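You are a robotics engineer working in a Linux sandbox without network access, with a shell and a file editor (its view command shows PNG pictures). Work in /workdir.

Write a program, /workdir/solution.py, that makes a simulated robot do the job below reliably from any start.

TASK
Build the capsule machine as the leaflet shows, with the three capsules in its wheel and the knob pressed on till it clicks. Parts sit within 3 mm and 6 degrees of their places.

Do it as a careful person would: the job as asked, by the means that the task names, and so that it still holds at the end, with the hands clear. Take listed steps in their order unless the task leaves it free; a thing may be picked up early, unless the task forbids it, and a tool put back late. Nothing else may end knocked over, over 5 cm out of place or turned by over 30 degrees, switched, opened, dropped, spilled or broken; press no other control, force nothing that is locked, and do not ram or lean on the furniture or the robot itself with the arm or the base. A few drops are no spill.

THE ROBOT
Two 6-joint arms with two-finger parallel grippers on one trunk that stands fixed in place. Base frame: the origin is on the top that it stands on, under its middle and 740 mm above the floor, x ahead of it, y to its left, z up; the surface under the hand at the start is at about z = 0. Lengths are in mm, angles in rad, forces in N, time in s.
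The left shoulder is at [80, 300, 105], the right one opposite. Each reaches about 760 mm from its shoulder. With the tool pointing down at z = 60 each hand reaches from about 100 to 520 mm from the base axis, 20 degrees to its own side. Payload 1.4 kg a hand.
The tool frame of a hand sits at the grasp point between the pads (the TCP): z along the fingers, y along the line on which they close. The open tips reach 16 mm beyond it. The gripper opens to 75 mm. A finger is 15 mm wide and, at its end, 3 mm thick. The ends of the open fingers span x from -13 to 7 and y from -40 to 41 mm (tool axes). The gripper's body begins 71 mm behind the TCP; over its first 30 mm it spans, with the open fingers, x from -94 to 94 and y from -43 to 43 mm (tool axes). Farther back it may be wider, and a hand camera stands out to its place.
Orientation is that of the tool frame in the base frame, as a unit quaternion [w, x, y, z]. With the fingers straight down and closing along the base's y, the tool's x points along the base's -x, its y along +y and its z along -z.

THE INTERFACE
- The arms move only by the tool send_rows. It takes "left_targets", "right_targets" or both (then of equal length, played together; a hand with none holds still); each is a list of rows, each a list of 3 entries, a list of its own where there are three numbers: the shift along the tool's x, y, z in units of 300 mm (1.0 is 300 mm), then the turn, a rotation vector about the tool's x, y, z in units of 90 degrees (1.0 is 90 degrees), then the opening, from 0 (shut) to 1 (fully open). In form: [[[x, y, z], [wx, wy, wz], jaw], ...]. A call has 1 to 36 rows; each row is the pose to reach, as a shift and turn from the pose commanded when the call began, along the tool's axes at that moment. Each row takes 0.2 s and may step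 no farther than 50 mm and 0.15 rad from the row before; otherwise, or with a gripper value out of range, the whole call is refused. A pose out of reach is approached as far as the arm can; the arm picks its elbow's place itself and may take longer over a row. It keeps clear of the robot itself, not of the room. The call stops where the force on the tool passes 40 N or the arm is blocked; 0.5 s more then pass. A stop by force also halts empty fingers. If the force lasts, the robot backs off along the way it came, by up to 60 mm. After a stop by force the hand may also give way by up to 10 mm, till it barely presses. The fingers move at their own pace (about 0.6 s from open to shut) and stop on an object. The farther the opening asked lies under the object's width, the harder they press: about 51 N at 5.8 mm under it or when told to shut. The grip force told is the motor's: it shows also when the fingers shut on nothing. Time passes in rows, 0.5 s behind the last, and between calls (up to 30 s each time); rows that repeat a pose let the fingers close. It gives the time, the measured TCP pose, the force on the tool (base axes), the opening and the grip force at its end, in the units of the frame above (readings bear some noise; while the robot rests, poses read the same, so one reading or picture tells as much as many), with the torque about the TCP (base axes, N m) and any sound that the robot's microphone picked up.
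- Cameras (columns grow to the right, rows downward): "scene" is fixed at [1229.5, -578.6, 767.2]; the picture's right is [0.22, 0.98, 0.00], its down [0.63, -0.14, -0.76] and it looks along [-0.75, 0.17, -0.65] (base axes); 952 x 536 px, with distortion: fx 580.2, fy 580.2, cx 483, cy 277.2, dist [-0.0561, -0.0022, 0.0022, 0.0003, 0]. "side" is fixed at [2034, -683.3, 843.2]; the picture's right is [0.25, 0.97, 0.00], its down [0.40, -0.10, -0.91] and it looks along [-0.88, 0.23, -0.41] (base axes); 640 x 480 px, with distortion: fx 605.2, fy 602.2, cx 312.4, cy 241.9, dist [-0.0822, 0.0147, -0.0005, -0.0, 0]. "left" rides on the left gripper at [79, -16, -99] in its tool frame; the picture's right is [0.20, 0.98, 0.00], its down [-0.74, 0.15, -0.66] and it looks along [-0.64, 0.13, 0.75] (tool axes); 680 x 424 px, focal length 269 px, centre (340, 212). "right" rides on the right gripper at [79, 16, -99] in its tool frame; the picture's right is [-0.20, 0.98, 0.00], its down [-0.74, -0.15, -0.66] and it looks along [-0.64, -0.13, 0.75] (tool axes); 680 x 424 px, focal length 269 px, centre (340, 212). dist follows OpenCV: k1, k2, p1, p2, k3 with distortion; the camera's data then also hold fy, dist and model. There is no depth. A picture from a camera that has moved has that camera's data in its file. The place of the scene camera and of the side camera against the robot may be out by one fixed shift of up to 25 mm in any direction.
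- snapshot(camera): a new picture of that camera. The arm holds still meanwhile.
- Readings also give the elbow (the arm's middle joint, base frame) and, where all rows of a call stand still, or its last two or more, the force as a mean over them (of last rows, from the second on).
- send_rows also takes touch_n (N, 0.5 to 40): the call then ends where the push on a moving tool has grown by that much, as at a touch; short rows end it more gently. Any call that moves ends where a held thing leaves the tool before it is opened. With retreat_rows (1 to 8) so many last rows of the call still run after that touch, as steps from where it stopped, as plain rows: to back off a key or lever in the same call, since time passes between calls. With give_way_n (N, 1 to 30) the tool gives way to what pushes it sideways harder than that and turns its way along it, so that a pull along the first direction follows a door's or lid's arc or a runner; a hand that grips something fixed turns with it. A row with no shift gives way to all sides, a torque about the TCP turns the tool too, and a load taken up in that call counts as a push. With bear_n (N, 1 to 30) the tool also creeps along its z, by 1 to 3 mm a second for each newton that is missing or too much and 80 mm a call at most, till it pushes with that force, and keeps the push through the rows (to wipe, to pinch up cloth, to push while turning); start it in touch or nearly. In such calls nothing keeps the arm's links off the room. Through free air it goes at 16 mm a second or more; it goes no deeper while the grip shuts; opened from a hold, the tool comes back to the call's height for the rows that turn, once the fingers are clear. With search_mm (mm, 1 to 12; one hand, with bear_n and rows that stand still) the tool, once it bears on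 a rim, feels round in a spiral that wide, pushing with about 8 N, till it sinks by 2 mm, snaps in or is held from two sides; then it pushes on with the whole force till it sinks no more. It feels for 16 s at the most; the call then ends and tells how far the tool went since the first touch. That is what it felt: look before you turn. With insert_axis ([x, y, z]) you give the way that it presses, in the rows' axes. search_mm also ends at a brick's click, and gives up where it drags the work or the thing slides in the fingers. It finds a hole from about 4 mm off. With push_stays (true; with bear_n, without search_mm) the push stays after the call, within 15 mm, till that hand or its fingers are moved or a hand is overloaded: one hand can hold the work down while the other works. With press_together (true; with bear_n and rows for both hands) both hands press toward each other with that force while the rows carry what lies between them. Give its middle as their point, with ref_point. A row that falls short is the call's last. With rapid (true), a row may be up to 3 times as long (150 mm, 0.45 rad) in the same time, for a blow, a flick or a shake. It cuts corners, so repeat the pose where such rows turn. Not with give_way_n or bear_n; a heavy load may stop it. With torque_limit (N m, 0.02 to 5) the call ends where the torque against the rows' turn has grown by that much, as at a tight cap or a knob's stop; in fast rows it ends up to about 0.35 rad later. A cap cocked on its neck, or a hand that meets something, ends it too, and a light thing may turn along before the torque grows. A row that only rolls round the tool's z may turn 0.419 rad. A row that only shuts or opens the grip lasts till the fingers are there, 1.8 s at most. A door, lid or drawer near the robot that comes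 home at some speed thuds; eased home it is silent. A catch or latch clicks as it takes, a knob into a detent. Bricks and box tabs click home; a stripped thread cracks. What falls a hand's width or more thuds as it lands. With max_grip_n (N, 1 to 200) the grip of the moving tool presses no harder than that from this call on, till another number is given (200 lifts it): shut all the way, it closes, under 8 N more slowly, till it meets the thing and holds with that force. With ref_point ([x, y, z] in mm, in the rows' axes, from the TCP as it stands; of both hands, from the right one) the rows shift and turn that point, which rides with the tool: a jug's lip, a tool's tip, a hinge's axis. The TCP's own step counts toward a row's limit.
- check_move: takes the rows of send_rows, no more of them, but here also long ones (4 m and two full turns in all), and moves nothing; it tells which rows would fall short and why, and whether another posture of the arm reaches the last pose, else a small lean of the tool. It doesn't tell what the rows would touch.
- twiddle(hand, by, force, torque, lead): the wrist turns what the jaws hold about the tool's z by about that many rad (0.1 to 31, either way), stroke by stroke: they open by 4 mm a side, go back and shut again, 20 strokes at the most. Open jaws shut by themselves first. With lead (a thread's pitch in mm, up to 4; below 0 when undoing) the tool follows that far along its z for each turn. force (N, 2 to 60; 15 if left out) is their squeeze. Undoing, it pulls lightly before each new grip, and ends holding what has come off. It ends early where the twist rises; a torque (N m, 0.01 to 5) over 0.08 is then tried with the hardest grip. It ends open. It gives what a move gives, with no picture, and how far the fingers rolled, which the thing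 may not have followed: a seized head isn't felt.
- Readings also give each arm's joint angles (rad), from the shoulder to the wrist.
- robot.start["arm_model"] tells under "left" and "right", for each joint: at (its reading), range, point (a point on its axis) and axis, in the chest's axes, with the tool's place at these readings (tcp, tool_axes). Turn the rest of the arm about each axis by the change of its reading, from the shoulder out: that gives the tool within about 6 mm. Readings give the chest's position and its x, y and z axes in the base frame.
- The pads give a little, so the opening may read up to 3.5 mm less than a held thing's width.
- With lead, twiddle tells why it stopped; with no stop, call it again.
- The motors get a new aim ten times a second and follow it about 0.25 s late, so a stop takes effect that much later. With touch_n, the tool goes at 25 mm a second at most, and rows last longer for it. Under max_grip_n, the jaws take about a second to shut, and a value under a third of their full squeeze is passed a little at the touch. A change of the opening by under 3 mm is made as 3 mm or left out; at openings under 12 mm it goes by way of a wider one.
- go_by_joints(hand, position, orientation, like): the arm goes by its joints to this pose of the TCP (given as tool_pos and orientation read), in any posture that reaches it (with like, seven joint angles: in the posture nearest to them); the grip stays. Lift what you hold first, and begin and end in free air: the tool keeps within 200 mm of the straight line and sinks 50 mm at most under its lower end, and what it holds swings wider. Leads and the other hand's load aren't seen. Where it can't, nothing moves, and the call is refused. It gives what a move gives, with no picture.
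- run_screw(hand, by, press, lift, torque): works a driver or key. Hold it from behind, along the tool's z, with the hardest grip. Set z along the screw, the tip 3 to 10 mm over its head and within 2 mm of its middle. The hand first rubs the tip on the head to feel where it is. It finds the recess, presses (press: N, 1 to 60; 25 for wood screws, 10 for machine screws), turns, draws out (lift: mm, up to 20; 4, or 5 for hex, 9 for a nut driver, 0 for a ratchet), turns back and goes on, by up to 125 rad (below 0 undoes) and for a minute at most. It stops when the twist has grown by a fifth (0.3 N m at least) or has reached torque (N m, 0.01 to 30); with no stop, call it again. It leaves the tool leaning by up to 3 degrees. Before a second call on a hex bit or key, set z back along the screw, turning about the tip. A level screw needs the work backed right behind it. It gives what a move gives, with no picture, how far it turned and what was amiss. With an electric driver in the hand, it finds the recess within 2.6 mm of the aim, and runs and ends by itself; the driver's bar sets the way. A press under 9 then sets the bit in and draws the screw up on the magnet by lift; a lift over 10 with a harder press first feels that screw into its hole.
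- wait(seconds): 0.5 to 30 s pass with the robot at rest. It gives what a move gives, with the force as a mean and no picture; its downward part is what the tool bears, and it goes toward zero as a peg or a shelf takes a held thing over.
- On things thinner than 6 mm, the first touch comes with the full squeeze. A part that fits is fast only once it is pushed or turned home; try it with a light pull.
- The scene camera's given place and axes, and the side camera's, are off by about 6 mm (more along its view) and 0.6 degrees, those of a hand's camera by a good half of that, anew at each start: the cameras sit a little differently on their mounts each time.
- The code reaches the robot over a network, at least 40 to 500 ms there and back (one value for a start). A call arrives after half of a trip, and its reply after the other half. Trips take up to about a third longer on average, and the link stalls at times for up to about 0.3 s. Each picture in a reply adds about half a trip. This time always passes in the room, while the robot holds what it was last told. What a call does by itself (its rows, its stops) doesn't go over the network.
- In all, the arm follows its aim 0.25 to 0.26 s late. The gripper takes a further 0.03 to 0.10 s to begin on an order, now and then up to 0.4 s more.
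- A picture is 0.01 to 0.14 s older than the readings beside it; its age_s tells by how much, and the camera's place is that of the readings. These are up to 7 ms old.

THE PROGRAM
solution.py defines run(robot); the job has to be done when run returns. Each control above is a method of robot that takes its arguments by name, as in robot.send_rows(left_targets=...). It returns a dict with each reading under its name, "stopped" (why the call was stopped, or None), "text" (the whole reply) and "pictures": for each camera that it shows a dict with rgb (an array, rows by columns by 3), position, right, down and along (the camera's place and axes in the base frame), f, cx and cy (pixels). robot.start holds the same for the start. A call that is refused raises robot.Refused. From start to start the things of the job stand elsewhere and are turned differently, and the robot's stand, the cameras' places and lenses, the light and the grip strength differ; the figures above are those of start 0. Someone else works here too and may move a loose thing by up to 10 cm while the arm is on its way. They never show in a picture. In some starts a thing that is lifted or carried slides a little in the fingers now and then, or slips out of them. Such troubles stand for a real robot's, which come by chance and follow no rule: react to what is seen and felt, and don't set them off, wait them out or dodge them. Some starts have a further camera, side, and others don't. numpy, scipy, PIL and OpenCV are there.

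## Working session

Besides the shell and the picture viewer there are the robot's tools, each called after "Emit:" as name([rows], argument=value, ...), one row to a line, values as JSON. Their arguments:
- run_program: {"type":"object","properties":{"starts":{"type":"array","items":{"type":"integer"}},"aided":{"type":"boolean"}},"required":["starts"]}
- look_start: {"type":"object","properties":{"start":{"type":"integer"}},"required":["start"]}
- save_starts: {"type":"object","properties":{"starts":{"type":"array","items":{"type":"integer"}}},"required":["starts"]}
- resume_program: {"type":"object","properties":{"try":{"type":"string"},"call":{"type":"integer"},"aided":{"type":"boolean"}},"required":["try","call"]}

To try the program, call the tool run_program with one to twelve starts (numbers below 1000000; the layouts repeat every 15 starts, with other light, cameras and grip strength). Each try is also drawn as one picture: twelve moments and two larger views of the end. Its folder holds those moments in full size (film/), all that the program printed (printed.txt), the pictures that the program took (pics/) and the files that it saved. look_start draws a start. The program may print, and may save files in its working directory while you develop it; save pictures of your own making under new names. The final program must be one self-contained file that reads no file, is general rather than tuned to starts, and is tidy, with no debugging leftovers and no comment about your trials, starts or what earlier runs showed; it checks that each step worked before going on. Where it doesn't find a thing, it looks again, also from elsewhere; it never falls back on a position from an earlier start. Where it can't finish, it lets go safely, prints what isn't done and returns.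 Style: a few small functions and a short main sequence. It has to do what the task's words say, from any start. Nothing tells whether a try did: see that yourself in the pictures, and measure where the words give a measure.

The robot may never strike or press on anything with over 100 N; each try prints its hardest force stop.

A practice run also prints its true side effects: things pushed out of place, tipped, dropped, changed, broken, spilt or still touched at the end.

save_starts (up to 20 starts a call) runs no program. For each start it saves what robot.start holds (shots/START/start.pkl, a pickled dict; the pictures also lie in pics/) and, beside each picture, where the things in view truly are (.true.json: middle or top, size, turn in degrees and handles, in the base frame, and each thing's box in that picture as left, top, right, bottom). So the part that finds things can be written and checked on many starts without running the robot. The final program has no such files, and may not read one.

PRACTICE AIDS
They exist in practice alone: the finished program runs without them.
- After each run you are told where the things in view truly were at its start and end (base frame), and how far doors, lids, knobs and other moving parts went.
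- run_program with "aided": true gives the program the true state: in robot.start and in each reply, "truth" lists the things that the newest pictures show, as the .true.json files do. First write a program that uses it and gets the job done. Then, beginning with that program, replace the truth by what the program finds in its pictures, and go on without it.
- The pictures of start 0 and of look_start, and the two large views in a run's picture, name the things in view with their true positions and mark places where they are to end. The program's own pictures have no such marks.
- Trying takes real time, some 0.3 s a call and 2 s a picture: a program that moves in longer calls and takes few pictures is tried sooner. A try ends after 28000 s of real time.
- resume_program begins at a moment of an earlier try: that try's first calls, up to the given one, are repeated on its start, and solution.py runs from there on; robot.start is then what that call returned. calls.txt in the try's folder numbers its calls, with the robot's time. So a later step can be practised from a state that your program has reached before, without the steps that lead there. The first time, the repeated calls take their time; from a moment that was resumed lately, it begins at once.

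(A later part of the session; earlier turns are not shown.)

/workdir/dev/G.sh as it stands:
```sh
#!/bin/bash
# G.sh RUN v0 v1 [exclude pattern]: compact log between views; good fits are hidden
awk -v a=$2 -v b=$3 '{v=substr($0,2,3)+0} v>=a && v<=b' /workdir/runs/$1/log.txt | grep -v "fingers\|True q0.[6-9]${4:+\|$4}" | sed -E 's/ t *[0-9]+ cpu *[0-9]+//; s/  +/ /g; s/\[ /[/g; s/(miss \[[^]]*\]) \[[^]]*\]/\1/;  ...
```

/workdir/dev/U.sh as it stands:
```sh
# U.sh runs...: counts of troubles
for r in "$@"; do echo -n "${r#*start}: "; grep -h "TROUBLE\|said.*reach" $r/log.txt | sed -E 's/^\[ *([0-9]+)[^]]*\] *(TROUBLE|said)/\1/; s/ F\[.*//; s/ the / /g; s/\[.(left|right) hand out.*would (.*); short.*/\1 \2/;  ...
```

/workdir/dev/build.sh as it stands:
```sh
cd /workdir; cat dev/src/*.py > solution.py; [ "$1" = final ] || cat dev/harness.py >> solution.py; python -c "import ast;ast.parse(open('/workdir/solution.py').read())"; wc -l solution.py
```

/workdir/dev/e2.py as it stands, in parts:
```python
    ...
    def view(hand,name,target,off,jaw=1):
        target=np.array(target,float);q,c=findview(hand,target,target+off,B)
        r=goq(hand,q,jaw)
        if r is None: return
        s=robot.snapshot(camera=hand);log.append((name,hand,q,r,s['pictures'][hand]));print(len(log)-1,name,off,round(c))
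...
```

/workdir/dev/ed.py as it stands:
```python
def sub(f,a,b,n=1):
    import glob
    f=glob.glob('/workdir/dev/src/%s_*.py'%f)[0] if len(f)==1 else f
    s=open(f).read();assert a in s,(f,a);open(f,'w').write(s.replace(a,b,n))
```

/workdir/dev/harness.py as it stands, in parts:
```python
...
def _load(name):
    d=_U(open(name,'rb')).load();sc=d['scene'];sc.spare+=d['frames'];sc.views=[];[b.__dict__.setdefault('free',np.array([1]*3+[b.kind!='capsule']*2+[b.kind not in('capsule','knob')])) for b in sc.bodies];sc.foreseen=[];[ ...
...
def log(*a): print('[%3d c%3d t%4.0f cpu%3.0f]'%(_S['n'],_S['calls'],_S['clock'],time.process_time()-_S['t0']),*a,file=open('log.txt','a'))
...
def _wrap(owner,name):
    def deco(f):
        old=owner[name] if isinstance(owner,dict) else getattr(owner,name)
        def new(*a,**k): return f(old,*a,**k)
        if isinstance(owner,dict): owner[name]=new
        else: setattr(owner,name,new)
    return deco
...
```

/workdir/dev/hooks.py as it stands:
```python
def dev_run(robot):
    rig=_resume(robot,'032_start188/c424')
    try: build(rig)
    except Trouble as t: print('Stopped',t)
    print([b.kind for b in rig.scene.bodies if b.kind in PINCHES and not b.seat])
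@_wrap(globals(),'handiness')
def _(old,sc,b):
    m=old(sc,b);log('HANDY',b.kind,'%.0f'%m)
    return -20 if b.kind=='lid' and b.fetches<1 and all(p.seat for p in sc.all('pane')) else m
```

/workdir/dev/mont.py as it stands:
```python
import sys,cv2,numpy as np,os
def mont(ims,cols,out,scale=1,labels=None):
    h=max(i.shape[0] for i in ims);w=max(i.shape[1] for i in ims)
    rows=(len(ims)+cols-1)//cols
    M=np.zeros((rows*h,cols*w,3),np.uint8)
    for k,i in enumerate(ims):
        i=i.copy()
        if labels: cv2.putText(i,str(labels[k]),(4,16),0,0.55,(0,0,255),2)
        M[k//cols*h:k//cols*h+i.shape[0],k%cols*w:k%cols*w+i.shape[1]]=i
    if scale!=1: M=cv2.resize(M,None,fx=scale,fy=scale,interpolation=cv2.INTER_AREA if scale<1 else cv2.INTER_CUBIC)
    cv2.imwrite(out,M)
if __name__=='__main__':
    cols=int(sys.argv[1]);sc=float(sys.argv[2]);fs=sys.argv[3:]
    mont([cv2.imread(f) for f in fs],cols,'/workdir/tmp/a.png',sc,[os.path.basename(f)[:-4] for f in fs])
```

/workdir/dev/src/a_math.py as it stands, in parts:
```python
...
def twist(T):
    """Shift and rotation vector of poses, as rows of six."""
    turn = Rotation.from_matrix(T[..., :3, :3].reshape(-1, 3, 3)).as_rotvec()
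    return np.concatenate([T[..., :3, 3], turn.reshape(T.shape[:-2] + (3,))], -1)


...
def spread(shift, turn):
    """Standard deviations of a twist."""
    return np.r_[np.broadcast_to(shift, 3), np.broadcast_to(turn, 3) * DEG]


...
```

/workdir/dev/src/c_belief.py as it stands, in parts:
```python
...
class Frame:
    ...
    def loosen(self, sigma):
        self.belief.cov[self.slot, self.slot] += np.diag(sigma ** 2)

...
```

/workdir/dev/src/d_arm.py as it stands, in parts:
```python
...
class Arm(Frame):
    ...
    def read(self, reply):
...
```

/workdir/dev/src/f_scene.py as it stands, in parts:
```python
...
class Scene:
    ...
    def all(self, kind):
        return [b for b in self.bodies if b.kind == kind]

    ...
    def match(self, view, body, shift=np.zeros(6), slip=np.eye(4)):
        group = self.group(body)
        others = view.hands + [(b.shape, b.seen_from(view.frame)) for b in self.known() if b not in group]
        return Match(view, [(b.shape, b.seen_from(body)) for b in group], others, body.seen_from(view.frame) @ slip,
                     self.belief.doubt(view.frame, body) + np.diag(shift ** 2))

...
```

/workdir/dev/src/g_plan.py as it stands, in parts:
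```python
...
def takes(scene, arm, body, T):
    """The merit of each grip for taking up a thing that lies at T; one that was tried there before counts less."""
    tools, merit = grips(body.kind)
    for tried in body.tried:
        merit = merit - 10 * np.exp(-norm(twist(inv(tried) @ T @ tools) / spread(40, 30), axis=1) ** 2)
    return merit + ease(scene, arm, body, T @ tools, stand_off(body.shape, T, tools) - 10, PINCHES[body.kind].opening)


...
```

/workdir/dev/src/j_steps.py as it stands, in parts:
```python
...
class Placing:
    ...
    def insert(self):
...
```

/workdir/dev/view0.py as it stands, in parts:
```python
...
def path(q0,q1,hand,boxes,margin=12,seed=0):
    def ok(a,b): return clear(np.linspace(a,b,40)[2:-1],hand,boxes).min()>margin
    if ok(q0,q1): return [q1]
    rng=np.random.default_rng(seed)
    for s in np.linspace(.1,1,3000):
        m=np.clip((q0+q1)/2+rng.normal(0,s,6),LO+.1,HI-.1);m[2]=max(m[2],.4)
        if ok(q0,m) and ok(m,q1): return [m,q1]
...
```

```bash
cd /workdir && grep -h "find capsule\|HANDY" runs/033_start188/log.txt | sed -E 's/ t *[0-9]+ cpu *[0-9]+//; s/  +/ /g; s/-?0\.0/0/g; s/HANDY//' | cut -c1-70 | head -24 | tr '\n' ';'; cat > tmp/q.py <<'E'
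exec(open('/workdir/dev/lib.py').read())
import glob
for c in (482,535,557,614,701,912,923):
    f=min(glob.glob('runs/033_start188/c*.pkl'),key=lambda f:abs(int(f.split('/c')[-1][:-4])-c))
    sc=_load(f)['scene'];b=sc.all('capsule')[1];print(f[-8:],twist(b.world).round(2),len(b.tried),[round(float(takes(sc,a,b,b.world).max())) if np.isfinite(takes(sc,a,b,b.world).max()) else None for a in sc.arms.values()])
E
echo; python tmp/q.py; bash dev/G.sh 033_start188 432 449 "move\|view" | head -70
```

```text
[131 c429] find capsule1 True 736.0 -392.1 -1.3 0 0 32.7;[131 c429]  capsule -inf;[131 c429]  lid 25;[131 c429]  capsule 27;[150 c483]  capsule -inf;[150 c483]  lid 25;[150 c483]  capsule 27;[156 c504]  capsule -inf;[156 c504]  lid 25;[156 c504]  capsule 27;[166 c536]  lid 25;[166 c536]  capsule 26;[166 c536]  capsule 27;[176 c558]  lid 25;[176 c558]  capsule 10;[176 c558]  capsule 27;[182 c577]  lid 25;[182 c577]  capsule -inf;[182 c577]  capsule 27;[194 c615]  lid 25;[194 c615]  capsule 27;[194 c615]  capsule -inf;[204 c642]  lid 25;[204 c642]  capsule 27;
c482.pkl [ 735.98 -392.17   -1.44    0.      0.      0.57] 1 [None, None]
c535.pkl [ 529.3  -422.23   -1.72    0.      0.      0.45] 1 [27, None]
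c557.pkl [ 532.65 -416.77   -3.88    0.      0.      0.45] 1 [26, None]
c614.pkl [ 482.64 -406.53  -18.83    0.      0.      0.45] 1 [None, None]
c701.pkl [ 466.27 -412.6   -20.17    0.      0.      0.45] 1 [None, None]
c912.pkl [ 464.55 -413.15  -22.59    0.      0.      0.45] 1 [None, None]
c919.pkl [ 464.13 -413.14  -23.11    0.      0.      0.45] 1 [None, None]
433,1406 housing True q0.58 n87 s0.3 | -3.1 2.9 -4.0 -0.9 -0.6 -2.6
433,1406 rack False q0.70 n394 s6.7 | 0 0 0 0 0 0
433,1406 pane0 None q0.16 n178 s3.5 | 0 0 0 0 0 0
433,1406 WATCH pane -3.1 0.6 2.4 -0.2 -0.3 0.4 | m9 
435,1409 rack False q0.70 n406 s6.0 | 0 0 0 0 0 0
435,1409 pane0 True q0.13 n181 s3.7 | -15.1 -0.6 12.4 0.3 -0.8 0.8
435,1409 WATCH pane -15.9 -2.6 26.3 -0.7 -2.1 0.7 | m9 
437,1416 rack False q0.67 n394 s5.6 | 0 0 0 0 0 0
437,1416 pane0 True q0.21 n138 s3.7 | -0.4 -0.7 1.4 -0.1 0.2 0.9
437,1416 WATCH pane 0.4 -0.5 17.0 1.2 0.2 0.2 | m9 
437,1426 SINK pane -4.6 -1.3 6.8 0.1 1.3 0.1 | m9 
438,1427 pane0 True q0.26 n84 s2.0 | 9.6 0.4 -3.5 -0.7 -10.9 -1.2
439,1428 housing True q0.57 n87 s1.0 | -3.0 2.6 -3.9 -0.8 -0.7 -2.7
439,1428 rack False q0.71 n398 s6.2 | 0 0 0 0 0 0
439,1428 pane0 True q0.14 n154 s3.5 | -4.3 -0.3 -2.4 -0.5 0.9 1.2
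439,1428 WATCH pane 0.7 0.5 -0.2 -1.0 -8.6 -0.4 | m9 
439,1432 RELEASE pane 0 0 0 0 0 0 | m9 
440,1433 ADVANCE pane
441,1434 PLAN pane0 right merit 33 tilt 24 grip [20 0 54] to housing -68.0 0 80 0 0 -90
442,1441 rack False q0.67 n344 s6.8 | 0 0 0 0 0 0
442,1441 pane0 None q0.64 n127 s7.3 | 0 0 0 0 0 0
443,1447 housing True q0.57 n83 s0.8 | 0.5 -1.0 -0.6 -0.1 -0.1 0.1
443,1447 rack False q0.63 n364 s7.3 | 0 0 0 0 0 0
444,1450 housing True q0.59 n72 s0.3 | -0.5 1.0 0.3 0.2 0.1 -0.1
444,1450 rack False q0.67 n385 s7.8 | 0 0 0 0 0 0
444,1450 pane0 False q0.46 n152 s7.5 | 0 0 0 0 0 0
444,1450 TROUBLE the pane is not where it was
444,1455 ADVANCE pane
447,1460 housing True q0.56 n72 s1.6 | 0.2 -0.2 -0.3 0.1 0.1 0.1
447,1460 lid None q0.00 n0 s0 | 0 0 0 0 0 0
447,1460 find rack True 156.9 -78.0 0 0 0 -43.5
447,1460 PLAN pane0 right merit 23 tilt 24 grip [-40 0 66] to housing -68.0 0 108.0 0 0 90
448,1465 rack True q0.56 n338 s1.8 | -1.0 2.3 -1.2 0.1 0.2 -0.1
448,1465 pane0 None q0.69 n105 s7.7 | -0.9 2.3 -0.9 0.1 0.2 -0.1
449,1468 rack False q0.50 n347 s1.9 | 0 0 0 0 0 0
449,1468 pane0 False q0.56 n112 s5.1 | 0 0 0 0 0 0
449,1468 TROUBLE the pane is not where it was
449,1473 ADVANCE pane
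```

```bash
cd /workdir && sed -n '/^class Frame/,$p' dev/src/c_belief.py; sed -n '/^class Match/,$p' dev/src/e_vision.py; bash dev/G.sh 033_start188 420 432 "move\|housing" | head -50
```

```text
class Frame:
    """An uncertain pose, relative to a parent frame or to the table."""

    def __init__(self, belief, parent=None, local=np.eye(4), sigma=np.zeros(6)):
        self.belief, self.slot = belief, belief.enrol(self, len(sigma))
        self.put(parent, local, sigma)

    def put(self, parent, local, sigma):
        self.parent, self.local = parent, local
        self.belief.cov[self.slot] = self.belief.cov[:, self.slot] = 0
        self.loosen(sigma)

    def loosen(self, sigma):
        self.belief.cov[self.slot, self.slot] += np.diag(sigma ** 2)

    def attach(self, parent):
        """Change the parent, keeping the pose and all that is known about it."""
        H, cov = self.jacobian_from(parent), self.belief.cov
        self.parent, self.local = parent, self.seen_from(parent)
        cov[self.slot] = H @ cov
        cov[:, self.slot] = cov @ H.T

    def correct(self, step):
        self.local = self.local @ untwist(step)

    @property
    def world(self):
        return self.parent.world @ self.local if self.parent else self.local

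    def seen_from(self, other):
        return inv(other.world) @ self.world if other else self.world

    def basis(self):
        return np.eye(6)

    def jacobian_from(self, other):
        J = np.zeros((6, len(self.belief.cov)))
        if self.parent:
            J = adjoint(inv(self.local)) @ self.parent.jacobian_from(None)
        J[:, self.slot] += self.basis()
        return J - adjoint(other.seen_from(self)) @ other.jacobian_from(None) if other else J


class Body(Frame):
    def __init__(self, belief, kind, shape=None):
        super().__init__(belief)
        self.kind, self.shape = kind, shape or SHAPES[kind]
        self.found, self.fallen, self.lost_at, self.seat, self.fetches = False, False, None, None, 0
        self.tried = []
        self.free = np.array([1] * 3 + [kind != 'capsule'] * 2 + [kind not in ('capsule', 'knob')])

    @property
    def known(self):
        return self.found and getattr(self.parent, 'known', True)

    def turn(self, motion):
        """Move the body's axes by a known amount, such as one of its symmetries."""
        A, cov = adjoint(inv(motion)), self.belief.cov
        self.local, cov[self.slot] = self.local @ motion, A @ cov[self.slot]
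        cov[:, self.slot] = cov[:, self.slot] @ A.T

    def leeway(self, T, shift, turn):
        """How far the body can be off when it rests near T; once it has fallen it may lie askew."""
        level = spread([shift, shift, 4 * self.fallen], [6 * self.fallen] * 2 + [turn]).reshape(2, 3)
        return self.free * np.sqrt(level ** 2 @ T[:3, :3] ** 2).ravel()

    def rest(self, T, shift, turn):
        """Take the body to rest on the table near T."""
        if not self.fallen:
            T = about(Z, np.arctan2(T[1, 0], T[0, 0]), T[:3, 3] * [1, 1, 0])
        self.put(None, T, self.leeway(T, shift, turn))
        self.found = True

    def lose(self):
        self.found, self.fallen, self.lost_at = False, self.kind != 'rack', self.world[:3, 3] * [1, 1, 0]
class Match:
    """Fits a rigid group of shapes to the edges of a view, from a pose and its covariance."""
    STRAY = 0.1

    def __init__(self, view, group, others, T, doubt):
        self.view, self.group, self.others, self.start = view, group, others, T
        self.mercy = 0.3 if norm(T[:3, 3]) < 300 else 0.1
        values, vectors = np.linalg.eigh(doubt * 1.5 + np.diag(spread(0.1, 0.05) ** 2))
        self.root = vectors * np.sqrt(np.abs(values))
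        self.guess, self.quality, self.count, self.score = np.zeros(6), 0, 0, -np.inf
        for wide in (True, False):
            if not self.linearise(wide):
                return
            self.search() if wide else self.settle()

    @property
    def doubtful(self):
        return self.count >= 20 and (self.quality < 0.62 or self.surprise > 4.5)

    def linearise(self, wide):
        view = self.view
        self.pose = T = self.start @ untwist(self.root @ self.guess)
        points, normals, colours = view.outline([(s, T @ L) for s, L in self.group], self.others, 350 if wide else 700)
        self.count = len(points)
        if self.count < 12:
            return False
        pixels = view.project(points)
        slope = np.stack([((view.project(points + 0.01 * a) - pixels) * normals).sum(1) * 100 for a in T[:3, :3].T], 1)
        self.slopes = np.c_[slope, np.cross(carry(inv(T), points), slope)]
        self.J = self.slopes @ self.root
        self.blur = np.quantile(norm(self.J, axis=1), 0.8)
        self.reach = int(np.clip(2.5 * self.blur + 3, 4, 60)) if wide else 5
        self.strength, self.place = view.edge_profiles(points, normals, colours, self.reach, self.mercy)
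        self.weight = min(1, 60 / self.count)
        return True

    def attraction(self, guesses, width):
        """For each guess and edge point: how well an edge agrees, and how far off it lies."""
        kernel = np.exp(-0.5 * (np.arange(-int(6 * width), int(6 * width) + 1) / 2 / width) ** 2)[None]
        shift = (guesses - self.guess) @ self.J.T
        cell = np.clip(np.rint(2 * shift).astype(int) + 2 * self.reach + 4, 0, 4 * self.reach + 8)
        mass, moment = (cv2.filter2D(m, -1, kernel, borderType=cv2.BORDER_CONSTANT)[np.arange(self.count), cell]
                        for m in (self.strength, self.strength * self.place))
        mass = np.maximum(mass, 1e-4)
        return mass, moment / mass - shift

    def scores(self, guesses, width):
        mass = np.minimum(self.attraction(guesses, width)[0], 1)
        return self.weight * np.log1p(mass / self.STRAY).sum(1) - 0.5 * (guesses ** 2).sum(1)

    def improve(self, guesses, width):
        mass, off = self.attraction(guesses, width)
        weights = mass / (mass + 3 * self.STRAY) * self.weight / (0.6 * width) ** 2
        normal = (self.J.T * weights[:, None]) @ self.J + np.eye(6)
        return guesses + np.linalg.solve(normal, ((weights * off) @ self.J - guesses)[..., None])[..., 0]

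    def search(self):
        width = np.clip(0.25 * self.blur, 1.2, 6)
        guesses = RANDOM.normal(size=(int(np.clip(150 * self.blur, 100, 1500)), 6))
        guesses[0] = 0
        guesses = guesses[np.argsort(-self.scores(guesses, width))[:int(np.clip(6 * self.blur, 6, 40))]]
        for w in np.geomspace(width, 1, 8):
            guesses = self.improve(guesses, w)
        self.guess = guesses[self.scores(guesses, 1).argmax()]

    def settle(self):
        guess = self.guess[None]
        for width in (1.5, 1.2, 1, 0.8, 0.7, 0.7):
            guess = self.improve(guess, width)
        (mass,), (off,) = self.attraction(guess, 0.7)
        weights = mass / (mass + 3 * self.STRAY) * self.weight / 0.5 ** 2
        self.pose = self.start @ untwist(self.root @ guess[0])
        self.information = (self.slopes.T * weights) @ self.slopes
        self.pull = self.slopes.T @ (weights * off)
        self.quality = np.mean(mass / (mass + self.STRAY))
        self.surprise = norm(guess)
        self.score = self.quality - 0.004 * self.surprise ** 2
420,1358 view scene
420,1358 PLAN pane0 right merit 23 tilt 8 grip [-40 0 66] to rack 0 75.0 10 0 0 0
421,1366 view right
422,1368 view right
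423,1371 view right
424,1377 view right
424,1379 GRASP off -0.3 1.1 0.5 -0.4 -0.4 0 -> -0.7 0 0.6 0.1 -0.4 -0.2
425,1381 view right
426,1383 view scene
427,1386 view scene
428,1387 view right
429,1388 view left
429,1388 WATCH pane -2.4 -2.5 24.0 -0.4 -0.5 0.3 | m9 
430,1394 view right
431,1395 view left
431,1395 WATCH pane -0.7 1.1 17.2 0.2 -0.1 -0.1 | m9 
431,1404 SINK pane -2.8 -0.6 1.8 -0.1 0.5 0 | m9 
432,1405 view right
```

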